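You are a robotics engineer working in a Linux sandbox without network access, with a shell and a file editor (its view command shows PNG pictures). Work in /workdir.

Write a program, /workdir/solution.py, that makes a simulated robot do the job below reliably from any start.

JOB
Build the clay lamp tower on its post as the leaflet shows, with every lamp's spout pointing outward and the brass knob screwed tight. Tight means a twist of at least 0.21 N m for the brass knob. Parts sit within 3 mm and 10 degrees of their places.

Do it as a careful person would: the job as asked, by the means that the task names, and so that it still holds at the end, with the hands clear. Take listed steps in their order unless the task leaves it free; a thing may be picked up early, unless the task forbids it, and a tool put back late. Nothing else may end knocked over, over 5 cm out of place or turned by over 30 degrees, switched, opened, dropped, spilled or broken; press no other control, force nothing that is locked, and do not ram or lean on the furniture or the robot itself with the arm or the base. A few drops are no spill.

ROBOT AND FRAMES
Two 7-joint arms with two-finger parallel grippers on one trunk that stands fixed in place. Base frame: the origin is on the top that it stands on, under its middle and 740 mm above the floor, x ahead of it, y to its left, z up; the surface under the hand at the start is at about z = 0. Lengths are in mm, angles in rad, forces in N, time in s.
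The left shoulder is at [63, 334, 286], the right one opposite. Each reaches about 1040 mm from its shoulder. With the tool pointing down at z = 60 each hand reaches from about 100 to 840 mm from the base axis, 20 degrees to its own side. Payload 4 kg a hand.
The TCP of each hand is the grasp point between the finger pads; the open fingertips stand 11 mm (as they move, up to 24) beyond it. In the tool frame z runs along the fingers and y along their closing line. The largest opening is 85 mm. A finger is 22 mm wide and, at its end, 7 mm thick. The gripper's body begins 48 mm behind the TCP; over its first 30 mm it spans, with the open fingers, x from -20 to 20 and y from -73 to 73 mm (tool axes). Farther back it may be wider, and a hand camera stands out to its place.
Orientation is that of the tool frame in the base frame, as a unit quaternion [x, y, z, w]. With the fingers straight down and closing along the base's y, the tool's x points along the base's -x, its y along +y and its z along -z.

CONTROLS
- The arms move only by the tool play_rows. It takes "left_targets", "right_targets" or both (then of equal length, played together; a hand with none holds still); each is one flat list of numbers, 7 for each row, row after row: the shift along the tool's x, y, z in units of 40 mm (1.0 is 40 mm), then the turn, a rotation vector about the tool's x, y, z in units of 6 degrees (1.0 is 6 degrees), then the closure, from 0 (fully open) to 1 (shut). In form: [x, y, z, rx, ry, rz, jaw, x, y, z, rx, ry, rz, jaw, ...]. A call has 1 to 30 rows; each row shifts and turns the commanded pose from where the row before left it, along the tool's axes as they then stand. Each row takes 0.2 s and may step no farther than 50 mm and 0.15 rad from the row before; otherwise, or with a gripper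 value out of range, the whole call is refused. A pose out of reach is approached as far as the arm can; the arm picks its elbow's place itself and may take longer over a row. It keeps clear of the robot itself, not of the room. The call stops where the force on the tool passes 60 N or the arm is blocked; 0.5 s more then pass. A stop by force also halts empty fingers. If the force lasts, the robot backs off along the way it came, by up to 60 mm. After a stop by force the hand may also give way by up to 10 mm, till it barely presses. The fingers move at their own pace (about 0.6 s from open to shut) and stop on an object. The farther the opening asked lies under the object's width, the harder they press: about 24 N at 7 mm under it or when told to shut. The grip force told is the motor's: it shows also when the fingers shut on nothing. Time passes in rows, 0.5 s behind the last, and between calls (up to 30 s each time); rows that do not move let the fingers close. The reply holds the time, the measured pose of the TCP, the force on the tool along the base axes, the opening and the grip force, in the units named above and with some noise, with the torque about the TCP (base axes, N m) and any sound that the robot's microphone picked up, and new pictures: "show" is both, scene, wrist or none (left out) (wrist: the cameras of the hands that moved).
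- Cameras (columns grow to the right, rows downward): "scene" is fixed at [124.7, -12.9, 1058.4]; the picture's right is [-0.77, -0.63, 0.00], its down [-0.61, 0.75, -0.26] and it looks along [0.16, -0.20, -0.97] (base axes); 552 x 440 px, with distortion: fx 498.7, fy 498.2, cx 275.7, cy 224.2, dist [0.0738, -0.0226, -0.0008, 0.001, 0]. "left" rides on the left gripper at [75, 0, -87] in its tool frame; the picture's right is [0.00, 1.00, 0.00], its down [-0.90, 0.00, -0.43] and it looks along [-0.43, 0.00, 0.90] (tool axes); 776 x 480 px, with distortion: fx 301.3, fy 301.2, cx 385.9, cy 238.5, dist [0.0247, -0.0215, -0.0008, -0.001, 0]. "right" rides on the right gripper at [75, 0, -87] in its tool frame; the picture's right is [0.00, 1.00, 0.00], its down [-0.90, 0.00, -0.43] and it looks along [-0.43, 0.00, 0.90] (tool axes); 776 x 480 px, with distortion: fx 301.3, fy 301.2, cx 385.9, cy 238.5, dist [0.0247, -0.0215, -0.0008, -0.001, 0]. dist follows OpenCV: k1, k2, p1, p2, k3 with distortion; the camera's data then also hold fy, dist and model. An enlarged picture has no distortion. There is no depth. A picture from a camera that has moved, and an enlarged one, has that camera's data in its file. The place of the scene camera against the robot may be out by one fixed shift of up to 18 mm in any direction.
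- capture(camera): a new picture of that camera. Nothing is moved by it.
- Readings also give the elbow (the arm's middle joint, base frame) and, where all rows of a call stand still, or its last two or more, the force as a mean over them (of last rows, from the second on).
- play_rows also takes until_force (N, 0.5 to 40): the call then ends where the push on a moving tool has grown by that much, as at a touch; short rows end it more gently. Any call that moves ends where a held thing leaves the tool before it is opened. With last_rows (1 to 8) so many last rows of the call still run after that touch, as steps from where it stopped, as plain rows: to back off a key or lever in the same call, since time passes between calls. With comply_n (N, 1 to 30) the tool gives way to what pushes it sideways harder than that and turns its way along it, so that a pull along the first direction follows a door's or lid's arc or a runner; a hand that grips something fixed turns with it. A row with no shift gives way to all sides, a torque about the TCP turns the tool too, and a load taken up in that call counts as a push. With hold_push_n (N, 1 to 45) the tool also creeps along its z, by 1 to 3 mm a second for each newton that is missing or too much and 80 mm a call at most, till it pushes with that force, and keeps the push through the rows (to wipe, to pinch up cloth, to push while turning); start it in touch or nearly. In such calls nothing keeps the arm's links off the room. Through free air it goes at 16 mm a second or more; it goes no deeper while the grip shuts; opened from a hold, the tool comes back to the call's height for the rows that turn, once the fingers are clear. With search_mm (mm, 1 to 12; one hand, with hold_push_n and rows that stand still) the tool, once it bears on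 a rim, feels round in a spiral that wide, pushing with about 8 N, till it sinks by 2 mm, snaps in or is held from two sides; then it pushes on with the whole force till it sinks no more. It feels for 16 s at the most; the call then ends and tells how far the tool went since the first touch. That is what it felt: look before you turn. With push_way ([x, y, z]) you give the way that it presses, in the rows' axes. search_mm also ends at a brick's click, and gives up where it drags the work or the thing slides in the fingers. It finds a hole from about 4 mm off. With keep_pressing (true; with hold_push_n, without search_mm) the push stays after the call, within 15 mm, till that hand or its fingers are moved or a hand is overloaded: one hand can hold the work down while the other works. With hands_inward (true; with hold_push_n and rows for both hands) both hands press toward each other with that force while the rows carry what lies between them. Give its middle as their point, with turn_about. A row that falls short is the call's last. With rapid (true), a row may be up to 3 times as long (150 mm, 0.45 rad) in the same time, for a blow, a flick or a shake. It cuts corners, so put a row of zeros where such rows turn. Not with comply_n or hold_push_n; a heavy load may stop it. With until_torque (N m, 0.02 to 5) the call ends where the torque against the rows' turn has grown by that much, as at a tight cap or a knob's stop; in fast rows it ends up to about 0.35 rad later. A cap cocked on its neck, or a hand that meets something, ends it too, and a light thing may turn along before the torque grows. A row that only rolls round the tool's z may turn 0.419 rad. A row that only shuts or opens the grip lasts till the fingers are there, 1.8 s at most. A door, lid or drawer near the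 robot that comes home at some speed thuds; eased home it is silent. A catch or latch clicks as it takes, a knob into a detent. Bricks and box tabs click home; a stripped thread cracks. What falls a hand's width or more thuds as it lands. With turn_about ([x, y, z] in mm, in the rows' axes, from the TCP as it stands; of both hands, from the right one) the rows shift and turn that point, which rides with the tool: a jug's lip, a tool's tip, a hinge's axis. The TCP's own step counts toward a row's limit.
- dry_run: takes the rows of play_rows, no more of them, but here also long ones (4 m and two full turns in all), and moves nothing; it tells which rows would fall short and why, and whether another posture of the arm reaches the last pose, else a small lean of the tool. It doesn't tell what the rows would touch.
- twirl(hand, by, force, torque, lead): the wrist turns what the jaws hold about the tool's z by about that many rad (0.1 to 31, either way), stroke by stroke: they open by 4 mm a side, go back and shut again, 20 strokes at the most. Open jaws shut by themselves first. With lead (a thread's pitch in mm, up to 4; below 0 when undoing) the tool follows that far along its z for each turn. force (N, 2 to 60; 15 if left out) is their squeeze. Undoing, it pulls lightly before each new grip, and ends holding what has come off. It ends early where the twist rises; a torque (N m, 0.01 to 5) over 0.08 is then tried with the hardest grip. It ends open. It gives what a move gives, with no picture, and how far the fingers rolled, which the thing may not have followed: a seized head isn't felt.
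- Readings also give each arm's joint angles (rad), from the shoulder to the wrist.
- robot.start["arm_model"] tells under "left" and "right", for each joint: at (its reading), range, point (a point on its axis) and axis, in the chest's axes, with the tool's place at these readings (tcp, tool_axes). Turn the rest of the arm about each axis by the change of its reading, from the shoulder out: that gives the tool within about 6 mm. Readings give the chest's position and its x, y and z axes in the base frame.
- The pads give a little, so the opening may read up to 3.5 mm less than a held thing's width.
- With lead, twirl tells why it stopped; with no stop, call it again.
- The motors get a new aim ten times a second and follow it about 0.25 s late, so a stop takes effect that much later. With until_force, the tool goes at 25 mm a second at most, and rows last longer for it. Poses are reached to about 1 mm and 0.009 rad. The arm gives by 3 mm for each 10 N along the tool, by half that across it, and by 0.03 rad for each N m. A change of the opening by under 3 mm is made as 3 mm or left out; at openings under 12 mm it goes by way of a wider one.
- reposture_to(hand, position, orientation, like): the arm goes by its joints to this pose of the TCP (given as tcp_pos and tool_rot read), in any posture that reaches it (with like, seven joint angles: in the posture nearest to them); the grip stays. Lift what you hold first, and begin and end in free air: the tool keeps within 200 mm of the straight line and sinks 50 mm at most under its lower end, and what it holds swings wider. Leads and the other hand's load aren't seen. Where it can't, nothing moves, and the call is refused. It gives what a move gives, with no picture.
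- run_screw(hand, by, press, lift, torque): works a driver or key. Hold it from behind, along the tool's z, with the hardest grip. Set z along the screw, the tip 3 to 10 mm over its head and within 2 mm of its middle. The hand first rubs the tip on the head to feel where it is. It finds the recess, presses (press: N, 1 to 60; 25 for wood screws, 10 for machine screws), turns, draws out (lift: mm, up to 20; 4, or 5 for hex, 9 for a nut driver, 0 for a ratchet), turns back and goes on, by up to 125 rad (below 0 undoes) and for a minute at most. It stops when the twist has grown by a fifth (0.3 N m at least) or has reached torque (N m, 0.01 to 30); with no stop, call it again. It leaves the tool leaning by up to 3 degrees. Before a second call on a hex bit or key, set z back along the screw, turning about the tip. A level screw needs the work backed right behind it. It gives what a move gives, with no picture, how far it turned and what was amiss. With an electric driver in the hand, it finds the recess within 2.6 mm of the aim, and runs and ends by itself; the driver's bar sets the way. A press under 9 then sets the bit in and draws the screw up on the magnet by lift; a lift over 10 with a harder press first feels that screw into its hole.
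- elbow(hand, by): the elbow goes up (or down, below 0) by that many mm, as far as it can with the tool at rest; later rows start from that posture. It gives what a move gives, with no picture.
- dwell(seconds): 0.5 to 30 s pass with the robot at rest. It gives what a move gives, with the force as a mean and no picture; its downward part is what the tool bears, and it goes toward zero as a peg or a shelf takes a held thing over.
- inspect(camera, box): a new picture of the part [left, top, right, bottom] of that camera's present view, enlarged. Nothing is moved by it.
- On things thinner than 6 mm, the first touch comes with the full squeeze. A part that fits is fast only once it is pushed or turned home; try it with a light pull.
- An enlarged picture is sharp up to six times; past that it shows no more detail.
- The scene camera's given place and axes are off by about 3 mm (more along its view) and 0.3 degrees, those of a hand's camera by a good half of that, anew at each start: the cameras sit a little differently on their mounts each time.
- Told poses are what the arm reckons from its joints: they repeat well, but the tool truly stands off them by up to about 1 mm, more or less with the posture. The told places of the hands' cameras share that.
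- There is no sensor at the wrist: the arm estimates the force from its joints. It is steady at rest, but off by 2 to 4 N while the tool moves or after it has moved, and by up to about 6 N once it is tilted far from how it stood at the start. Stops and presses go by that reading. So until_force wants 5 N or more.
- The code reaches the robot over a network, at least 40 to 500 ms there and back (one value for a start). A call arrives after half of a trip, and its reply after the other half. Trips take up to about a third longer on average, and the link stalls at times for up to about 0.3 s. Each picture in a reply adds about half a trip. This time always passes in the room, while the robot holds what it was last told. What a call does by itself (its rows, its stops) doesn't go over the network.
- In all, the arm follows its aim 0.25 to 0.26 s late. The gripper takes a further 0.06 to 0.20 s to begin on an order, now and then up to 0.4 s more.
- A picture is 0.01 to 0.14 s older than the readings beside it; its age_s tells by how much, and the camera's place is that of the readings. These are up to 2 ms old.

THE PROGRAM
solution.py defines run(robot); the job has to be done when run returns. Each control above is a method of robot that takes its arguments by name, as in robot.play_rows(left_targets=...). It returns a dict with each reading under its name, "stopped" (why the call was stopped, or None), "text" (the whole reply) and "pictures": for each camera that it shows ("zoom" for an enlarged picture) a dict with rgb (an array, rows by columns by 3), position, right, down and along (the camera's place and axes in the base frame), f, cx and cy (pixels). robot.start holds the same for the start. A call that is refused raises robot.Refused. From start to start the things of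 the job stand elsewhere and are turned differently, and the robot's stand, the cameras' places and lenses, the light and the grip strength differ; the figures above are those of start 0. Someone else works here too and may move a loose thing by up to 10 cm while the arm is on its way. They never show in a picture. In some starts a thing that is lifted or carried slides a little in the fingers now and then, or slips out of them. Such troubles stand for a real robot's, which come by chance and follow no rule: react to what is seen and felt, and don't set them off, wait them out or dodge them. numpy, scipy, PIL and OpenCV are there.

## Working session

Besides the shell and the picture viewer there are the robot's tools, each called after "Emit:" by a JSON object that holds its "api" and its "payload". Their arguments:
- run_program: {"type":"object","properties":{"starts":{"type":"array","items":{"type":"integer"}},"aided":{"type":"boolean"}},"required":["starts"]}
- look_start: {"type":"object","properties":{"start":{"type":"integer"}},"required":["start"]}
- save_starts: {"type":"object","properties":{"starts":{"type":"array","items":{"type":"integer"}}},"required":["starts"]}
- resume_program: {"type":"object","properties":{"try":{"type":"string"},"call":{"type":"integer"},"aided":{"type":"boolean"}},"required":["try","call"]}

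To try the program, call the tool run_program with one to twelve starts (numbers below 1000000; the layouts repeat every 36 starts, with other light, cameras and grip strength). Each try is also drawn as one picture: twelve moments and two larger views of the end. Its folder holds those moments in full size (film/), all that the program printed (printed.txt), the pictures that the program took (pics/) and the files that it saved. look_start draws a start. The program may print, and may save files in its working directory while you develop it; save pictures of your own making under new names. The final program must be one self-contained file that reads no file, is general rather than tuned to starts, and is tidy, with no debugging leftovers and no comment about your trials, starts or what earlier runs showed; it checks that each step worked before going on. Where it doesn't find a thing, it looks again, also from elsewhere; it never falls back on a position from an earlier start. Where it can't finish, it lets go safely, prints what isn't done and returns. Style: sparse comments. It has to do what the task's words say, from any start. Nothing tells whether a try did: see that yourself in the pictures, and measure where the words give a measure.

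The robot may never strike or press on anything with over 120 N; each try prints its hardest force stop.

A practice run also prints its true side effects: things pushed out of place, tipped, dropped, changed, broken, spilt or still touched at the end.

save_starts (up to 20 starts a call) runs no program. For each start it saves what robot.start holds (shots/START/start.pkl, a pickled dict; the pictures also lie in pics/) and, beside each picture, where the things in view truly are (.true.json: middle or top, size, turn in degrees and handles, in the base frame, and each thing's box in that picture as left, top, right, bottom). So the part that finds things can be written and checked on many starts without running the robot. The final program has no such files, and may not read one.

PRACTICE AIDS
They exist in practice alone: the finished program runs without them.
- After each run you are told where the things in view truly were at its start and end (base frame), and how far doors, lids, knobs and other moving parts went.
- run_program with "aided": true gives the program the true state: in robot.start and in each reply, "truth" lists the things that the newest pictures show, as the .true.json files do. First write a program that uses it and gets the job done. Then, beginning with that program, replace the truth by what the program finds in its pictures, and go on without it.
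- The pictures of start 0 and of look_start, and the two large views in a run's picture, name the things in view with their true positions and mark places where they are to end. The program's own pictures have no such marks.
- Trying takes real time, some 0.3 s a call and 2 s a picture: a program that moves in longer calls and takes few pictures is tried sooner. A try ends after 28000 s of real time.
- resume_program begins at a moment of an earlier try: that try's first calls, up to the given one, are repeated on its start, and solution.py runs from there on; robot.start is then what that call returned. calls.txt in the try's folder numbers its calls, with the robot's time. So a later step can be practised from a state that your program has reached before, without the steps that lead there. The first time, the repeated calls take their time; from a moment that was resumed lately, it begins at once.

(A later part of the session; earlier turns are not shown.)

```bash
cd /workdir && cat src/30_vision.py
```

```text
# ---------------------------------------------------------------- pictures

WAYS = ring_of(32).astype(np.float32)
FREE = np.array([0.01, 0.01, 0.01, 2, 2, 2])
ROUGH = np.array([1, 1, 1, 200, 200, 200])
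UPRIGHT = np.array([0.01, 0.01, 0.01, 1e9, 1e9, 2])
ON_LEVEL = np.array([0.01, 0.01, 30, 1e9, 1e9, 2])


def ramp(value, low, high):
    return np.clip((value - low) / (high - low), 0, 1)


def sample(image, pixels):
    flat = pixels.reshape(-1, pixels.shape[-2], 2).astype(np.float32)
    parts = [cv2.remap(image, flat[i:i + 30000], None, cv2.INTER_LINEAR, borderValue=(np.nan,) * 4)
             for i in range(0, len(flat), 30000)]
    return np.concatenate(parts).reshape(pixels.shape[:-1] + image.shape[2:])


def lens_of(picture):
    return np.array([picture["f"], picture.get("fy", picture["f"])]), np.array([picture["cx"], picture["cy"]])


def frame_of(picture):
    axes = np.column_stack([picture[name] for name in ("right", "down", "along")])
    return pose(picture["position"], Rotation.from_matrix(axes).as_matrix())


def straightened(picture):
    (fx, fy), (cx, cy) = lens_of(picture)
    lens = np.array([[fx, 0, cx], [0, fy, cy], [0, 0, 1]])
    return cv2.undistort(picture["rgb"].astype(np.float32), lens, np.array(picture.get("dist", np.zeros(5)), float))


class Camera:
    """A hand camera. Its white comes from the table, its true place on the mount from the open fingertips."""

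    def __init__(self, pictures):
        self.focal, self.centre = lens_of(pictures[0])
        images = np.array([straightened(picture) for picture in pictures])
        self.size = np.array(images.shape[2:0:-1])
        logs = np.log(images[:, :int(self.centre[1]):4, ::4].reshape(-1, 3) + 6)
        self.white = np.median(logs[(np.ptp(logs, axis=1) < 0.33) & (logs[:, 1] > np.median(logs[:, 1]) - 0.3)], axis=0)
        (left, row_a), (right, row_b) = (self.fingertip(images.max(0).mean(2), side) for side in (-1, 1))
        ahead = 123.7 * (1 - 0.6825 / (right - left))
        self.offset = np.array([(left + right) / 2 * (ahead - 123.7), 17.3 - (row_a + row_b) / 2 * (116.8 - ahead), ahead])

    def fingertip(self, grey, side):
        def edge(profile):
            drop = np.maximum(-np.diff(profile), 0)
            peak = np.argmax(drop[3:-6] > 0.45 * drop.max()) + 3
            near = peak + drop[peak:peak + 3].argmax() + np.arange(-3, 4)
            return np.average(near + 0.5, weights=drop[near] ** 2 + 1e-6)

        column, row = (self.centre + self.focal * [side * 0.395, 0.15]).round().astype(int)
        top = row - 16 + edge(grey[row - 16:row + 20, column - 2:column + 3].mean(1))
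        column, row = ([self.centre[0], top] + self.focal * [side * 0.345, 0.11]).round().astype(int)
        columns = column + side * np.arange(-16, 20)
        inner = columns[0] + side * edge(grey[row - 3:row + 4, columns].mean(0))
        return ([inner, top] - self.centre) / self.focal


class View:
    """A picture sorted by colour, with its camera's pose."""

    def __init__(self, camera, picture):
        self.rgb, self.frame = straightened(picture), frame_of(picture) @ pose(camera.offset)
        self.focal, self.centre = lens_of(picture)
        red, green, blue = np.moveaxis(np.log(cv2.GaussianBlur(self.rgb, (0, 0), 0.8) + 6) - camera.white, 2, 0)
        hue, depth = np.degrees(np.arctan2(green - blue, red - green)), np.hypot(red - green, green - blue)
        black = ((depth < 0.3) & (red < -0.4)) | (red < -2.1)
        black[:max(0, int(self.centre[1] + 0.045 * self.focal[1]))] = False
        black = cv2.morphologyEx(black.astype(np.uint8), cv2.MORPH_OPEN, np.ones((5, 5)))
        self.hidden = cv2.dilate(black | (self.rgb.max(2) == 0), np.ones((3, 3))) > 0
        colours = {"red": ramp(depth, 0.35, 0.55) * ramp(hue, 18, 10) * (hue > -50),
                   "clay": ramp(depth, 0.33, 0.53) * ramp(hue, 10, 18) * ramp(hue, 48, 40),
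                   "gold": ramp(depth, 0.42, 0.62) * ramp(hue, 52, 62) * (hue < 110),
                   "wood": (depth > 0.15) & (depth < 0.5) & (hue > 35) & (hue < 80),
                   "table": (depth < 0.2) & (red > -0.9)}
        self.tint = np.where((depth < 0.17) & (red > -0.6) & ~self.hidden, green - blue, np.float32(np.nan))
        self.colours = {name: cv2.morphologyEx(share.astype(np.float32), cv2.MORPH_CLOSE, np.ones((3, 3)))
                        for name, share in colours.items()}

    def project(self, points):
        local = ((points - self.frame[:3, 3]) @ self.frame[:3, :3]).astype(np.float32)
        depth = np.maximum(local[..., 2], 1)
        return (local[..., :2] / depth[..., None] * self.focal + self.centre).astype(np.float32), depth

    def cover(self, pieces):
        mask = np.zeros(self.hidden.shape, np.uint8)
        for piece in pieces:
            pixels, depth = self.project(piece)
            if depth.min() > 20:
                cv2.fillConvexPoly(mask, cv2.convexHull(pixels.round().astype(np.int32)), 1)
        margin = 2 * int(1 + self.focal[0] / 250) + 1
        return cv2.dilate(mask, np.ones((margin, margin))) > 0

    def showing(self, colours, covered=()):
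        """The share of those colours in each pixel; unknown behind the hand and the given pieces."""
        share = np.minimum(sum(self.colours[colour] for colour in colours), 1)
        return np.where(self.hidden | self.cover(covered), np.float32(np.nan), share)

    def edge_field(self):
        """For each pixel a vector that tells how clear an edge runs there, and which way."""
        down, right = np.gradient(cv2.GaussianBlur(np.sqrt(self.rgb + 25), (0, 0), 2), axis=(0, 1))
        energy = (right ** 2 + down ** 2).sum(2, keepdims=True)
        field = np.dstack([(right ** 2 - down ** 2).sum(2), (2 * right * down).sum(2)])
        return (field / (energy + 12 * np.median(energy) + 0.004)).astype(np.float32)

    def square_near(self, point, side, cell=0.15):
        """The level square whose sides show the sharpest edges: its pose, and how far it stands out from other headings."""
        grid = np.stack(np.meshgrid(*[np.arange(-70, 71) * cell] * 2, [0], indexing="ij"), -1)[:, :, 0]
        half, found = round(side / 2 / cell), []
        for frame in pose(point, spin(rad(np.arange(90)))):
            image = np.log(np.nan_to_num(sample(self.rgb, self.project(apply(frame, grid))[0])) + 20)
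            image, score = cv2.GaussianBlur(image, (0, 0), 1), 0
            for axis, size in enumerate([(2 * half, 1), (1, 2 * half)]):
                edge = np.sqrt(np.linalg.norm(cv2.blur(np.gradient(image, axis=axis), size), axis=-1))
                score = score + np.roll(edge, half, axis) + np.roll(edge, -half, axis)
            score = score[half:-half, half:-half]
            found.append((score.max(), frame @ pose(grid[half:-half, half:-half].reshape(-1, 3)[score.argmax()])))
        scores = np.array([score for score, _ in found])
        return found[scores.argmax()][1], scores.max() / np.median(scores)

    def outline(self, kind, poses):
        """For each pose, piece and way in the picture: the outermost point, and whether no other piece covers it."""
        points = apply(poses[:, None], kind.pieces)
        extent = self.project(points)[0] @ WAYS.T
        rim = np.take_along_axis(points, extent.argmax(2)[..., None], 2)
        beyond = (self.project(rim)[0] + 2.5 * WAYS) @ WAYS.T
        return rim, ~(beyond[:, :, :, None] <= extent.max(2)[:, None, None]).all(-1).any(-1)

    def gaps(self, kind, poses, shown, reach):
        """How far (mm) the colour's edge lies outside the outline, with the points and their outward ways."""
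        rim, bare = self.outline(kind, poses)
        pixels, depth = self.project(rim)
        scale = depth / self.focal[0]
        steps = np.maximum(reach / scale, 2.5)[..., None] * np.linspace(-1, 1, 16, dtype=np.float32)
        share = sample(shown, pixels[..., None, :] + steps[..., None] * WAYS[:, None])
        index = np.cumsum(np.nan_to_num(share - 0.5) - 1e-4, -1).argmax(-1)[..., None]
        inner, outer = (np.take_along_axis(share, np.minimum(index + i, 15), -1)[..., 0] for i in (0, 1))
        found = np.take_along_axis(steps, index, -1)[..., 0]
        found += (steps[..., 1] - steps[..., 0]) * np.clip((inner - 0.5) / np.maximum(inner - outer, 0.01), 0, 1)
        valid = bare & np.isfinite(found + share[..., 7] + share[..., 8])
        if reach <= 4:
            across = np.nan_to_num(found)[..., None] + np.linspace(-2.5, 2.5, 9, dtype=np.float32)
            rgb = sample(self.rgb, pixels[..., None, :] + across[..., None] * WAYS[:, None])
            inner, outer = rgb[..., :1, :], rgb[..., -1:, :]
            way = inner - outer
            way -= 0.7 * unit(outer) * (way * unit(outer)).sum(-1, keepdims=True)
            blend = np.clip(((rgb - outer) * way).sum(-1) / (((inner - outer) * way).sum(-1) + 1), 0, 1)
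            found = found + np.nan_to_num(blend.sum(-1) - 4.5) * 0.625
        normal = WAYS @ self.frame[:3, :2].T - (((pixels - self.centre) / self.focal) * WAYS).sum(-1)[..., None] * self.frame[:3, 2]
        stretch = np.linalg.norm(normal, axis=-1)
        flat = lambda a: a.reshape((len(poses), -1) + a.shape[3:])
        return [flat(a) for a in (np.where(valid, found * scale / stretch, 0), valid, rim, normal / stretch[..., None], scale)]


def fit(kind, poses, sights, stiffness=FREE, reaches=(12, 10, 8, 6, 4, 3), axes=np.eye(3)):
    """Moves a batch of poses until their outlines lie on the edges seen; `stiffness` holds them along `axes`.

    Gives the poses, their mean misfit in mm and how many outline points were seen."""
    poses, moved = np.array(poses).reshape(-1, 4, 4), 0
    basis = np.kron(np.eye(2), axes)
    hold = basis @ np.diag(stiffness) @ basis.T
    for reach in reaches:
        gap, valid, rim, normal, scale = (np.concatenate(a, 1) for a in zip(*[view.gaps(kind, poses, shown, reach) for view, shown in sights]))
        middle = apply(poses, kind.middle)
        slope = np.concatenate([normal, np.cross(rim - middle, normal)], -1)
        weight = valid / (1 + (3 * gap / reach) ** 2) / (0.3 + scale ** 2)
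        weighted = np.swapaxes(slope * weight[..., None], 1, 2)
        step = np.linalg.solve(weighted @ slope + hold, weighted @ gap[..., None] - hold @ (moved + np.zeros((len(poses), 6, 1))))
        moved, step = moved + step, step[..., 0]
        poses[:, :3, :3] = turn(step[:, 3:]) @ poses[:, :3, :3]
        poses[:, :3, 3] = middle[:, 0] + step[:, :3] - poses[:, :3, :3] @ kind.middle[0]
    left = np.minimum(np.abs(gap - (slope @ step[..., None])[..., 0]) + 3 * (np.abs(gap) > 0.9 * np.maximum(reach, 2.5 * scale)), 3)
    weight = valid / (0.3 + scale ** 2)
    return poses, ((left * weight).sum(1) + 3) / (weight.sum(1) + 1), valid.sum(1)


def best_of(poses, misfit, seen):
    best = misfit.argmin()
    return poses[best], misfit[best], seen[best]


def locate(kind, middle, bearing, sights):
    """The way in which the part most likely rests with its middle near a point: pose, misfit, points seen."""
    turns = pose(axes=spin(np.arange(18) * np.pi / 9 if kind.period > np.pi else np.zeros(1)))
    found = []
    for lean in (None, *kind.rests):
        stiffness = UPRIGHT if lean is None else FREE
        axes = spin(np.arange(12) * np.pi / 6 if lean else np.array([bearing])) @ turn([0, lean or 0, 0])
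        poses, misfit, _ = fit(kind, pose(middle - axes @ kind.middle[0], axes), sights, np.maximum(stiffness, FREE * ROUGH), (14, 12, 8, 6))
        poses = poses[misfit.argsort()[:2], None] @ turns
        frame, misfit, seen = best_of(*fit(kind, poses, sights, stiffness, (8, 6, 4, 4, 3, 3)))
        found.append((misfit * (1 if lean is None else 1.2) + (0 if lean is None else 0.05), frame, seen))
    misfit, frame, seen = min(found, key=lambda entry: entry[0])
    return kind.plain(frame), misfit, seen


class Imprint:
    """The edges that a picture shows on a part, pinned to its surface, by which it is followed in the fingers."""

    SPREAD = np.array([2.0, 0.5, 2.0, 0.015, 0.12, 0.04])

    def __init__(self, view, thing, frame):
        field, self.random = view.edge_field(), np.random.default_rng(0)
        rows, columns = np.nonzero(view.cover(thing.pieces) & ~view.hidden & (np.linalg.norm(field, axis=2) > 0.35))
        pixels = self.random.permutation(np.column_stack([columns, rows]))[:900]
        camera = np.linalg.inv(thing.pose) @ view.frame
        rays = np.column_stack([(pixels - view.centre) / view.focal, np.ones(len(pixels))]) @ camera[:3, :3].T
        depth = np.min([self.depths(piece, camera[:3, 3], rays) for piece in thing.kind.pieces], axis=0)
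        hit = np.isfinite(depth)
        self.points, self.edges = camera[:3, 3] + rays[hit] * depth[hit, None], field[pixels[hit, 1], pixels[hit, 0]]
        across = np.cross(frame[:3, 1] @ thing.pose[:3, :3], UP)
        self.pivot = pose(np.mean(thing.kind.band) * UP, np.column_stack([unit(across), np.cross(UP, unit(across)), UP]))

    @staticmethod
    def depths(piece, origin, rays):
        """How far along each ray it meets or grazes the piece."""
        faces = ConvexHull(piece).equations
        slope, height = rays @ faces[:, :3].T + 1e-9, faces[:, :3] @ origin + faces[:, 3]
        (near, far), (nearer, farther) = ((np.where(slope < 0, (margin - height) / slope, 0).max(1),
                                           np.where(slope > 0, (margin - height) / slope, 1e4).min(1)) for margin in (0, 1))
        return np.where(near < far, near, np.where(nearer < farther, (nearer + farther) / 2, np.inf))

    def follow(self, view, frame):
        """The pose near `frame` at which the edges match best, and how well they do (0 to 1)."""
        def poses(moves):
            return frame @ self.pivot @ pose(moves[:, :3], turn(moves[:, 3:])) @ np.linalg.inv(self.pivot)

        field, found = view.edge_field(), []
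        for share, blurs in ((0.15, (1.5, 1, 1, 0.5, 0.5, 0.5)), (1, (6, 5, 4, 3, 3, 2, 2, 1, 1, 0.5, 0.5, 0.5))):
            best, spread = np.zeros(6), np.diag((share * self.SPREAD) ** 2)
            for blur in blurs:
                moves = np.vstack([best, self.random.multivariate_normal(best, spread, 500)])
                seen = sample(cv2.GaussianBlur(field, (0, 0), blur * view.focal[0] / 600), view.project(apply(poses(moves), self.points))[0])
                score = np.nansum(seen * self.edges, (1, 2)) / ((self.edges ** 2).sum() + 1) - 0.004 * ((moves / self.SPREAD) ** 2).sum(1)
                elite = moves[np.argsort(-score)[:40]]
                best, spread = elite[0], 1.5 * np.cov(elite.T)
            found.append((score.max(), best))
        score, best = max(found, key=lambda entry: entry[0])
        return poses(best[None])[0], score
```

```bash
cd /workdir && cat src/20_arm.py src/35_table.py
```

```text
# ---------------------------------------------------------------- arms

WRIST = 310.0
FULL_OPENING = 85.0


class Arm:
    """One arm: its kinematics, its commanded pose and its latest readings."""

    def __init__(self, robot, hand):
        self.robot, self.hand, self.side = robot, hand, 1 if hand == "left" else -1
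        model, chest = robot.start["arm_model"][hand], np.array(robot.start["chest position"])
        self.rest, self.limits = np.array(model["at"]), np.array(model["range"])
        self.points, self.axes = np.array(model["point"]) + chest, unit(np.array(model["axis"]))
        self.tool = pose(model["tcp"] + chest, Rotation.from_matrix(np.array(model["tool_axes"]).T).as_matrix())
        self.skew = np.cross(self.axes[:, None, :], -np.eye(3))
        self.base = self.points[0, :2]
        self.read(robot.start)
        self.aim, self.jaw = self.at, FULL_OPENING
        self.mount = np.linalg.inv(self.at) @ frame_of(robot.start["pictures"][hand])
        self.camera = self.held = self.grip = self.imprint = self.origin = None

    def read(self, reply):
        value = lambda name: np.array(reply[f"{self.hand}_{name}"], float)
        self.at = pose(value("tcp_pos"), Rotation.from_quat(value("tool_rot")).as_matrix())
        self.joints, self.force, self.torque = value("joint angles"), value("wrist_force"), value("torque")
        self.opening, self.squeeze = float(value("opening")), float(value("finger_force"))
        if getattr(self, "held", None):
            self.held.pose = self.at @ self.grip
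        return reply

    def forward(self, joints):
        """Tool poses, joint axes and joint points for a batch of joint angles."""
        angle = (joints - self.rest)[:, :, None, None]
        turns = np.eye(3) + np.sin(angle) * self.skew + (1 - np.cos(angle)) * (self.skew @ self.skew)
        links = pose(self.points - (turns @ self.points[:, :, None])[..., 0], turns)
        for i in range(1, 7):
            links[:, i] = links[:, i - 1] @ links[:, i]
        axes = (links[..., :3, :3] @ self.axes[:, :, None])[..., 0]
        points = (links[..., :3, :3] @ self.points[:, :, None])[..., 0] + links[..., :3, 3]
        return links[:, 6] @ self.tool, axes, points

    def follow(self, joints, paths):
        """Joint angles, joint points and misses along a batch of paths, by least joint motion."""
        joints = np.broadcast_to(joints, (len(paths), 7))
        tool, axes, points = self.forward(joints)
        angles, places, misses = [], [], []
        for goal in np.swapaxes(paths, 0, 1):
            for _ in range(2):
                jacobian = np.concatenate([np.cross(axes, tool[:, None, :3, 3] - points) / 1000, axes], 2)
                twist = np.cross(tool[:, :3, :3], goal[:, :3, :3], axis=1).sum(2) / 2
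                error = np.concatenate([(goal[:, :3, 3] - tool[:, :3, 3]) / 1000, twist], 1)
                normal = np.swapaxes(jacobian, 1, 2) @ jacobian + 1e-5 * np.eye(6)
                joints = joints + np.clip((jacobian @ np.linalg.solve(normal, error[..., None]))[..., 0], -0.4, 0.4)
                tool, axes, points = self.forward(joints)
            angles.append(joints)
            places.append(points)
            misses.append(apart(tool, goal))
        return np.stack(angles, 1), np.stack(places, 1), np.stack(misses, 1)

    def swing(self, a, b, long_way, count):
        """A way through free air: the wrist goes round the arm's base while the tool turns about the vertical."""
        share = np.linspace(0, 1, count + 1)[1:]
        ends = [f[..., :2, 3] - WRIST * f[..., :2, 2] - self.base for f in (a, b)]
        reach = [np.linalg.norm(e, axis=-1)[..., None] for e in ends]
        bearing = [np.arctan2(e[..., 1], e[..., 0])[..., None] for e in ends]
        roll = heading(b[..., :3, :3] @ np.swapaxes(a[..., :3, :3], -1, -2))
        unrolled = pose(b[..., :3, 3], spin(-roll) @ b[..., :3, :3])
        roll = roll - 2 * np.pi * np.sign(roll) * long_way
        path = between(a, unrolled, count)
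        path[..., :3, :3] = spin(roll[..., None] * share) @ path[..., :3, :3]
        radius, angle = (v[0] + share * (v[1] - v[0]) for v in (reach, bearing))
        wrist = self.base + radius[..., None] * np.stack([np.cos(angle), np.sin(angle)], -1)
        path[..., :2, 3] = wrist + WRIST * path[..., :2, 2]
        return path

    def rows(self, path):
        path = np.concatenate([self.aim[None], path])
        steps = np.linalg.inv(path[:-1]) @ path[1:]
        closure = np.full(len(steps), np.clip(1 - self.jaw / FULL_OPENING, 0, 1))
        return np.column_stack([steps[:, :3, 3] / 40, turn_of(steps[:, :3, :3]) / rad(6), closure])

    def paced(self, path, step):
        """The path cut into rows of at most `step` mm and a safe turn."""
        path = np.concatenate([self.aim[None], np.reshape(path, (-1, 4, 4))])
        turns = np.linalg.norm(turn_of(np.swapaxes(path[:-1, :3, :3], 1, 2) @ path[1:, :3, :3]), axis=1)
        length = np.r_[0, np.cumsum(np.maximum(apart(path[:-1], path[1:]) / step, turns / 0.14) + 1e-6)]
        marks = np.interp(np.linspace(0, length[-1], int(length[-1]) + 2)[1:], length, np.arange(len(path)))
        index = np.minimum(marks.astype(int), len(path) - 2)
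        a, b, share = path[index], path[index + 1], (marks - index)[:, None]
        vector = turn_of(np.swapaxes(a[:, :3, :3], 1, 2) @ b[:, :3, :3])
        return pose(a[:, :3, 3] + share * (b[:, :3, 3] - a[:, :3, 3]), a[:, :3, :3] @ turn(share * vector))

    def play(self, path, **options):
        """Plays one row for each pose of the path; tells whether all of them ran."""
        for first in range(0, len(path), 30):
            part = path[first:first + 30]
            reply = self.read(self.robot.play_rows(**{f"{self.hand}_targets": self.rows(part).ravel().tolist()}, **options))
            if reply["stopped"]:
                note("   stopped:", reply["stopped"].split("): ")[-1][:60], self.at[:3, 3], self.force, self.opening)  # dev
                self.aim = self.at
                return False
            self.aim = part[-1]
        return True

    def move(self, path, step=40.0, **options):
        """Follows the path from where the tool really is, which makes up for what it fell short before."""
        self.aim = self.at
        rows = self.paced(path, step)
        return self.play(rows if options else np.concatenate([rows, rows[-1:]]), **options)

    def go(self, path, step=40.0):
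        if not self.move(path, step) or apart(self.at, self.aim) > 6:
            raise Trouble(f"the {self.hand} arm did not get where it was sent")

    def rise(self, height):
        if self.at[2, 3] < height - 3:
            self.go(shifted(self.at, UP * (height - self.at[2, 3])), 25)

    def set_jaw(self, opening):
        if opening != self.jaw:
            self.jaw = opening
            self.play(self.aim[None])

    def holds(self):
        return self.held is not None and abs(self.opening - self.held.kind.width) < 6 and self.squeeze > 5

    def feel_for_hole(self):
        """Presses the held part down and lets it feel round; tells how far it went."""
        self.aim = before = self.at
        self.play(np.array([before] * 3), hold_push_n=7, search_mm=4, push_way=(-before[2, :3]).tolist())
        self.aim = self.at
        return (self.at - before)[:3, 3]

    def can_follow(self, path):
        self.aim = self.at
        path = path[np.unique(np.linspace(0, len(path) - 1, 30).round().astype(int))]
        return "would fall short" not in self.robot.dry_run(**{f"{self.hand}_targets": self.rows(path).ravel().tolist()})["text"]

    def picture(self):
        return self.robot.capture(camera=self.hand)["pictures"][self.hand]

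    def view(self, thing=None):
        """A whole picture, or an enlarged one of a thing."""
        if thing is None:
            return View(self.camera, self.picture())
        local = apply(np.linalg.inv(self.at @ self.mount), thing.pieces.reshape(-1, 3))
        pixels = local[:, :2] / np.maximum(local[:, 2:], 20) * self.camera.focal + self.camera.centre
        size, margin = self.camera.size, 14 * self.camera.focal / max(local[:, 2].mean(), 20)
        half = size / 2 * np.clip(((np.ptp(pixels, axis=0) + 2 * margin) / size).max(), 0.25, 1)
        middle = np.clip((pixels.min(0) + pixels.max(0)) / 2, half, size - half)
        box = np.r_[middle - half, middle + half].round().astype(int).tolist()
        return View(self.camera, self.robot.inspect(camera=self.hand, box=box)["pictures"]["zoom"])


# ---------------------------------------------------------------- the table

CELL, CORNER = 2.0, np.array([-200.0, -900.0])
CELLS = np.stack(np.meshgrid(np.arange(550), np.arange(900), indexing="ij"), -1) * CELL + CORNER
CLUTTER, LEAFLET, LEAFLET_SLOPE, FENCE, WALL = 100.0, 275.0, 1.65, 245.0, 1500.0


def cells(points):
    index = np.clip((points[..., :2] - CORNER) / CELL + 0.5, 0, np.array(CELLS.shape[:2]) - 1).astype(np.int32)
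    return index[..., 0], index[..., 1]


def disc(radius):
    return cv2.getStructuringElement(cv2.MORPH_ELLIPSE, (2 * round(radius / CELL) + 1,) * 2)


def stamp(heights, pieces):
    """The height map raised to the tops of convex pieces."""
    drawn = np.zeros(CELLS.shape[:2], np.float32)
    for piece in sorted(pieces, key=lambda piece: piece[:, 2].max()):
        cv2.fillConvexPoly(drawn, cv2.convexHull(np.column_stack(cells(piece)[::-1])), float(piece[:, 2].max()))
    return np.maximum(heights, drawn)


def mosaic(sights, height):
    """The mean of what the views show on a level plane; 0 where none does."""
    plane = np.dstack([CELLS, np.full(CELLS.shape[:2], height)])
    layers = np.array([sample(shown, view.project(plane)[0]) for view, shown in sights])
    return np.nansum(layers, 0) / np.maximum(np.isfinite(layers).sum(0), 1, dtype=np.float32)


def patches(mask, close, least):
    """The cell centres of each connected patch that covers at least so many square mm."""
    mask = cv2.morphologyEx(cv2.morphologyEx(mask.astype(np.uint8), cv2.MORPH_OPEN, disc(6)), cv2.MORPH_CLOSE, disc(close))
    count, labels, stats, _ = cv2.connectedComponentsWithStats(mask)
    return [CELLS[labels == i].astype(np.float32) for i in range(1, count) if stats[i, 4] * CELL ** 2 > least]


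def spots(kind, seen, count):
    """Where the part's footprint matches the mosaic best: point and heading."""
    bearings = np.arange(0, kind.period, rad(7.5)) if 0 < kind.period < np.pi else [0.0]
    half, scores = int(np.abs(kind.pieces[..., :2]).max() * 1.1 / CELL) + 12, []
    for bearing in bearings:
        inside = (stamp(0, apply(pose([*CELLS[half, half], 1], spin(bearing)), kind.pieces)) > 0)[:2 * half + 1, :2 * half + 1]
        inside = inside.astype(np.float32)
        around = cv2.dilate(inside, disc(16)) - cv2.dilate(inside, disc(6))
        scores.append(cv2.filter2D(seen, -1, inside / inside.sum() - around / around.sum()))
    score, found = np.max(scores, 0), []
    while len(found) < count and score.max() > 0.25:
        cell = np.unravel_index(score.argmax(), score.shape)
        found.append((CELLS[cell], bearings[np.argmax([layer[cell] for layer in scores])]))
        cv2.circle(score, (int(cell[1]), int(cell[0])), int(30 / CELL), 0, -1)
    return found


class Table:
    """What stands where."""

    def __init__(self):
        self.things = []
        self.level = self.ground = np.zeros(CELLS.shape[:2], np.float32)

    def all(self, kind):
        return [thing for thing in self.things if thing.kind is kind]

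    def pieces(self, without=None):
        return [piece for thing in self.things if thing is not without for piece in thing.pieces]

    def sights(self, thing, views):
        """The thing's colour in each view, unknown where something nearer or of the same colour is."""
        others = [(other.kind.colours & thing.kind.colours, piece) for other in self.things if other not in thing.parts for piece in other.pieces]
        range_of = lambda view, point: np.linalg.norm(point - view.frame[:3, 3])
        return [(view, view.showing(thing.kind.colours, [piece for alike, piece in others if alike or
                                                         range_of(view, piece.mean(0)) < range_of(view, thing.middle)]))
                for view in views]

    def find(self, views):
        """Looks for all the parts that are not accounted for, on the table and then higher up on the tower."""
        for group in ([FOOT], TIERS, [SHORT_BEAD, TALL_BEAD], [RED_LAMP], [YELLOW_LAMP, KNOB]):
            for height in [20] + [thing.pose[2, 3] + 30 for thing in self.things if thing.placed and thing.kind in (FOOT, *TIERS)]:
                missing = {kind: max(STEPS.count(kind), 1) - len(self.all(kind)) for kind in group}
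                for thing in self.candidates(missing, views, height) if any(missing.values()) else ():
                    if missing[thing.kind] and all(np.linalg.norm(other.middle - thing.middle) > 28 for other in self.things):
                        missing[thing.kind] -= 1
                        self.things += [thing] + [Thing(POST, thing.pose)] * (thing.kind is FOOT)
                        self.things[-1].placed = thing.placed = thing.kind is FOOT

    def candidates(self, missing, views, height):
        """What looks like a missing part with its middle at about that height, the likeliest first."""
        colours = next(iter(missing)).colours
        known = [piece for thing in self.things if thing.kind.colours == colours for piece in thing.pieces]
        sights = [(view, view.showing(colours, known)) for view in views]
        seen, found = mosaic(sights, height), []
        if height > 20:
            seen[np.linalg.norm(CELLS - self.all(FOOT)[0].pose[:2, 3], axis=-1) > 150] = 0
        for kind in (kind for kind in missing if missing[kind]):
            for point, bearing in spots(kind, seen, sum(missing.values()) + 2):
                near = sorted(sights, key=lambda sight: -self.how_well(sight, np.r_[point, height]))[:4]
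                frame, misfit, count = locate(kind, np.r_[point, height - 12 + kind.height / 2], bearing, near)
                thing = Thing(kind, frame)
                note("   cand", kind.name, thing.middle, round(np.degrees(tilt(frame))), round(misfit, 2), count) if height > 20 else 0  # dev
                if misfit < 1.7 and count >= 24 and -35 < thing.pieces[..., 2].min() - height < 15:
                    found.append((misfit, thing))
        return [thing for _, thing in sorted(found, key=lambda entry: entry[0])]

    def move_tower(self, part, frame):
        """Shifts and turns all that is built so that one part of it comes to stand at `frame`."""
        motion = pose([*frame[:2, 3], part.pose[2, 3]], frame[:3, :3]) @ np.linalg.inv(part.pose)
        for thing in self.things:
            if thing.placed:
                thing.pose = motion @ thing.pose

    def find_tower(self, views):
        """Finds what is built so far, in case it has been moved."""
        tower = joined([thing for thing in self.things if thing.placed and thing.kind is not POST])
        sights = [(view, view.showing(tower.kind.colours)) for view in views]
        near = sorted(sights, key=lambda sight: -self.how_well(sight, tower.middle))[:3]
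        frame, misfit, _ = best_of(*fit(tower.kind, tower.pose, near, ON_LEVEL))
        note("   whole tower", frame[:3, 3] - tower.pose[:3, 3], misfit)  # dev
        for point, _ in spots(FOOT, mosaic(sights, 20), 2) if misfit > 1.3 else ():
            starts = pose([*point, 0], spin(np.arange(20) * np.pi / 10))
            found = best_of(*fit(tower.kind, starts, near, ON_LEVEL, (24, 18, 12, 8, 6, 4, 3)))
            note("   whole tower at", point, found[0][:3, 3] - tower.pose[:3, 3], found[1])  # dev
            if found[1] < misfit - 0.2:
                frame, misfit, _ = found
        self.move_tower(tower, frame)

    @staticmethod
    def how_well(sight, point):
        view, shown = sight
        around = point + 20 * np.column_stack([ring_of(8), np.zeros(8)])
        return np.isfinite(sample(shown, view.project(around)[0])).mean() - np.linalg.norm(point - view.frame[:3, 3]) / 1000

    def chart(self, views):
        """Maps the boards, the leaflet and whatever else is not bare table, and fences off the room beyond."""
        covers = [view.cover(self.pieces()) for view in views]
        plane = lambda image, height: mosaic([(view, np.where(view.hidden, np.float32(np.nan), image(view, cover)))
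                                              for view, cover in zip(views, covers)], height)
        boards = [cv2.minAreaRect(patch) for patch in patches(plane(lambda v, c: v.colours["wood"], BOARD) > 0.5, 12, 20000)]
        self.level = stamp(0, [np.column_stack([cv2.boxPoints(box), np.full(4, BOARD)]) for box in boards if max(box[1]) < 330])
        bare = plane(lambda v, c: np.maximum(np.maximum(v.colours["table"], v.colours["wood"]), c), 4) > 0.25
        self.ground = np.maximum(self.level, CLUTTER * cv2.morphologyEx((~bare).astype(np.float32), cv2.MORPH_OPEN, disc(10)))
        leaflet = np.zeros(CELLS.shape[:2], bool)
        tint, near = mosaic([(view, view.tint) for view in views], 0), cv2.dilate(self.level, disc(110)) > 0
        paper = tint < np.median(tint[near & (self.level == 0)]) - 0.04
        for patch in patches(paper & (CELLS[..., 0] > np.median(CELLS[near, 0])), 16, 15000):
            leaflet[cells(patch)] = near[cells(patch)].any()
        behind = np.maximum.accumulate(leaflet, 0)
        self.ground = np.maximum(self.ground, np.minimum(behind * (10 + behind.cumsum(0) * CELL * LEAFLET_SLOPE), LEAFLET)).astype(np.float32)
        if self.level.any():
            low, high = CELLS[self.level > 0].min(0), CELLS[self.level > 0].max(0)
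            beside = (np.abs(CELLS[..., 1] - (low[1] + high[1]) / 2) > (high[1] - low[1]) / 2 + FENCE) & (CELLS[..., 0] > 170)
            self.ground[beside | (CELLS[..., 0] > high[0] + FENCE)] = WALL
```

```bash
cd /workdir && cat src/40_plan.py
```

```text
# ---------------------------------------------------------------- planning

HOVER, PLAY = 262.0, 14.0
AZIMUTHS = np.arange(24) * np.pi / 12
LEANS = rad([-65, -50, -35, -18, 0, 18, 35, 48, 56, 63, 71, 80, 90])


def fingertip(opening):
    """How far the fingertips stand beyond the TCP."""
    return np.sqrt(57.15 ** 2 - (opening / 2 - 5) ** 2) - 32.9


def boxes(step, *spans):
    """Points on the faces of boxes (x, y, z ranges), mirrored in y."""
    points = []
    for span in spans:
        grid = np.stack(np.meshgrid(*[np.linspace(a, b, int(np.ceil((b - a) / step)) + 1) for a, b in span]), -1).reshape(-1, 3)
        points.append(grid[((grid == grid.min(0)) | (grid == grid.max(0))).any(1)])
    points = np.concatenate(points)
    return np.concatenate([points, points[points[:, 1] > 0] * [1, -1, 1]]).astype(np.float32)


def hand_shape(width):
    """Points on the fingers and on the rest of the hand, as it opens round a part of that width."""
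    half, tip = width / 2, fingertip(width)
    out = half + PLAY / 2
    fingers = boxes(5, ((-7.5, 7.5), (half, out + 7), (tip - 1, tip)), ((-11, 11), (half, out + 7), (tip - 38, tip - 3)),
                    ((-8, 8), (out + 7, out + 14), (tip - 42, tip - 7)))
    body = boxes(13, ((-18, 18), (half, out + 33), (-55, tip - 43)), ((-20, 20), (0, 62 + out / 3.3), (-98, -48)),
                 ((-55, -32), (0, 22), (-122, -85)), ((-37, 97), (0, 21), (-117, -100)), ((63, 97), (0, 21), (-100, -84)),
                 ((35, 80), (0, 47), (-175, -133)))
    tube = [np.column_stack([(38 if z > -160 else 47) * ring_of(20), np.full(20, z)]) for z in np.arange(-100, -340, -15)]
    return fingers, np.concatenate([body] + tube).astype(np.float32)


def grips_of(kind):
    """Tool poses in the part's frame (by azimuth, lean and place on the pads) and what speaks against each."""
    low, high = kind.band
    azimuth, lean, height, depth = (grid.reshape(len(AZIMUTHS), len(LEANS), -1) for grid in np.meshgrid(
        AZIMUTHS, LEANS, np.linspace(max(low + 3, high - 14), high + 2, 5), [8.0, 12.0, 18.0], indexing="ij"))
    axes, tip = tool_axes(azimuth, lean), fingertip(kind.width)
    tools = pose(height[..., None] * UP - axes[..., 2] * (tip - depth)[..., None], axes)
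    band = apply(np.linalg.inv(tools), np.outer(np.arange(low, high + 0.1, 0.5), UP))
    touch = ((np.abs(band[..., 0]) < 9.5) & (np.abs(band[..., 2] - tip + 18) < 16)).sum(-1) / 2
    cost = np.where(touch < 5, np.inf, 0.25 * np.maximum(12 - touch, 0)) + 0.06 * np.maximum(13 - depth, 0)
    if kind.period > np.pi:
        askew = np.abs(wrap(azimuth, np.pi))
        cost += np.where(askew > rad(50), np.inf, askew ** 2)
    elif kind.period:
        cost[apply(tools, np.concatenate(hand_shape(kind.width))[::3])[..., 2].min(-1) < RING_TOP + 2.5] = np.inf
    return tools, cost


class Room:
    """The space that one arm may use. With a part in hand it is a little wider, so that a plan once begun still fits."""

    def __init__(self, table, arm, other, without):
        self.slack = 2 * (arm.held is not None)
        columns = [solid((0, 50), (WALL, 50))] + [solid((0, 50, *a.base), (335, 50, *a.base)) for a in (arm, other)]
        elbow, wrist = other.forward(other.joints[None])[2][0, [3, 5], :2]
        columns += [solid((WALL, 60, *other.base), (WALL, 60, *elbow)), solid((WALL, 60, *elbow), (WALL, 60, *wrist)),
                    solid((WALL, 110, *wrist), (WALL, 110, *other.at[:2, 3]))]
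        heights = stamp(table.ground, table.pieces(without) + columns)
        self.maps = {distance: cv2.dilate(heights, disc(distance)) for distance in (0, 2, 6, 8, 16)}
        self.maps[45] = cv2.dilate(cv2.dilate(self.maps[16], disc(15)), disc(14))

    def above(self, points, *distances):
        index = cells(points)
        return [(points[..., 2] - self.maps[distance][index]).min(-1) for distance in distances]

    def crowding(self, tools, shape):
        """For each tool pose: 0 with room to spare, more where it is tight, infinite where the hand would touch."""
        cost = np.zeros(len(tools))
        for first in range(0, len(tools), 1000):
            part = tools[first:first + 1000].astype(np.float32)
            fingers, wider = self.above(apply(part, shape[0]), 2 - self.slack, 6)
            body, widest = self.above(apply(part, shape[1]), 8 - self.slack, 16)
            touch = (fingers < 1.8 - self.slack) | (body < 4 - self.slack)
            cost[first:first + 1000] = np.where(touch, np.inf, ramp(wider, 4.5, 1.5) + ramp(widest, 14, 2))
        return cost

    def clear(self, path, joint_points, shape):
        forearm = joint_points[:, [3]] + np.linspace(0, 1, 8)[:, None] * (joint_points[:, [5]] - joint_points[:, [3]])
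        dense = np.concatenate([between(path[:-1], path[1:], 3).reshape(-1, 4, 4), path[:1]])
        return self.above(forearm, 45)[0].min() > 50 and np.isfinite(self.crowding(dense, shape)).all()


def hovering(tools):
    return shifted(tools, np.maximum(HOVER - tools[..., 2, 3], 0)[..., None] * UP)


def awkward(arm, tools):
    """A quick guess at how badly the poses suit the arm."""
    wrist = tools[..., :3, 3] - WRIST * tools[..., :3, 2] - arm.points[1]
    facing = (unit(tools[..., :2, 0] + tools[..., :2, 2]) * unit(wrist[..., :2])).sum(-1)
    far = np.maximum(np.linalg.norm(wrist, axis=-1), np.linalg.norm(wrist + (hovering(tools) - tools)[..., :3, 3], axis=-1))
    near = np.linalg.norm(wrist, axis=-1)
    return np.where((near < 250) | (far > 728), np.inf, 0.35 * (1 - facing) + ramp(near, 330, 250) + ramp(far, 640, 730))


def strain(arm, joints, paths):
    """Plays the paths through: their cost, the joint angles and the joints' places."""
    angles, places, misses = arm.follow(joints, paths)
    margin = np.minimum(angles - arm.limits[:, 0], arm.limits[:, 1] - angles)
    cost = 3 * np.maximum(0.3 - margin.min(1), 0).sum(-1) + 0.06 * np.abs(np.diff(angles, axis=1)).sum((1, 2))
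    cost += ramp(np.abs(angles[..., 5]).min(1), 0.3, 0.05)
    return np.where((margin[:, 1:].min((1, 2)) < 0.03) | (misses.max(1) > 3), np.inf, cost), angles, places


class Routes:
    """For each goal the better of the two ways round: up, across, and straight down onto it."""

    ACROSS, DOWN = 18, 4

    def __init__(self, arm, joints, starts, goals):
        starts, over = np.broadcast_to(hovering(starts), goals.shape), hovering(goals)
        paths = np.concatenate([np.concatenate([starts[:, None], arm.swing(starts, over, long_way, self.ACROSS - 1),
                                                between(over, goals, self.DOWN)], 1) for long_way in (0, 1)])
        cost, angles, places = strain(arm, np.tile(np.broadcast_to(joints, (len(goals), 7)), (2, 1)), paths)
        best = cost.reshape(2, -1).argmin(0) * len(goals) + np.arange(len(goals))
        self.cost, self.paths, self.places, self.joints = cost[best], paths[best], places[best], angles[best, self.ACROSS - 1]

    def clear(self, index, room, shape):
        return room.clear(self.paths[index], self.places[index], shape)


def slant(tools):
    """The cost of a leaning hand, above all with the camera underneath or fingers that do not close level."""
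    cost = 0.8 * (1 + tools[..., 2, 2]) + 3 * tools[..., 2, 1] ** 2 + 2.5 * np.minimum(tools[..., 2, 0], 0) ** 2
    return np.where(tools[..., 2, 2] > 0.05, np.inf, cost)


def plan_fetch(arms, rooms, thing, targets, active):
    """The best arm, grip and way over the part, such that it can then be brought to one of the targets."""
    shape, (grips, cost) = hand_shape(thing.kind.width), grips_of(thing.kind)
    picks = thing.pose @ grips
    places = targets[:, None, None, None] @ grips
    options = []
    for arm, room in zip(arms, rooms):
        at_pick = cost + slant(picks) + awkward(arm, picks)
        at_pick[np.isfinite(at_pick)] += room.crowding(picks[np.isfinite(at_pick)], shape)
        total = at_pick + slant(places) + awkward(arm, places)
        total[np.isfinite(total)] += room.crowding(places[np.isfinite(total)], shape)
        best = np.argsort(total.min(-1), axis=None)[:160]
        index = np.unravel_index(best[np.isfinite(total.min(-1).flat[best])], total.shape[:-1])
        index += (total.argmin(-1)[index],)
        if len(index[0]):
            there = Routes(arm, arm.joints, arm.at, picks[index[1:]])
            onward = Routes(arm, there.joints, picks[index[1:]], places[index])
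            total = total[index] + there.cost + onward.cost + 0.3 * (arm is not active)
            options += [(total[i], arm, room, there, onward, i, grips[index[1:]][i]) for i in np.flatnonzero(np.isfinite(total))]
    for total, arm, room, there, onward, i, grip in sorted(options, key=lambda option: option[0])[:60]:
        if there.clear(i, room, shape) and onward.clear(i, room, shape) and arm.can_follow(there.paths[i]):
            return total, arm, grip, there.paths[i, :Routes.ACROSS]


def plan_reach(arm, room, goals, width):
    """The best of the tool poses and the way to over it."""
    shape = hand_shape(width)
    cost = slant(goals) + np.minimum(awkward(arm, goals), 5) + room.crowding(goals, shape)
    index = np.argsort(cost)[:min(60, np.isfinite(cost).sum())]
    if len(index):
        routes = Routes(arm, arm.joints, arm.at, goals[index])
        cost = cost[index] + routes.cost
        for i in np.argsort(cost)[:min(20, np.isfinite(cost).sum())]:
            if routes.clear(i, room, shape) and arm.can_follow(routes.paths[i]):
                return index[i], routes.paths[i, :Routes.ACROSS]
    note("   no reach", arm.hand, len(goals), len(index), np.isfinite(cost).sum(), arm.joints)  # dev
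```

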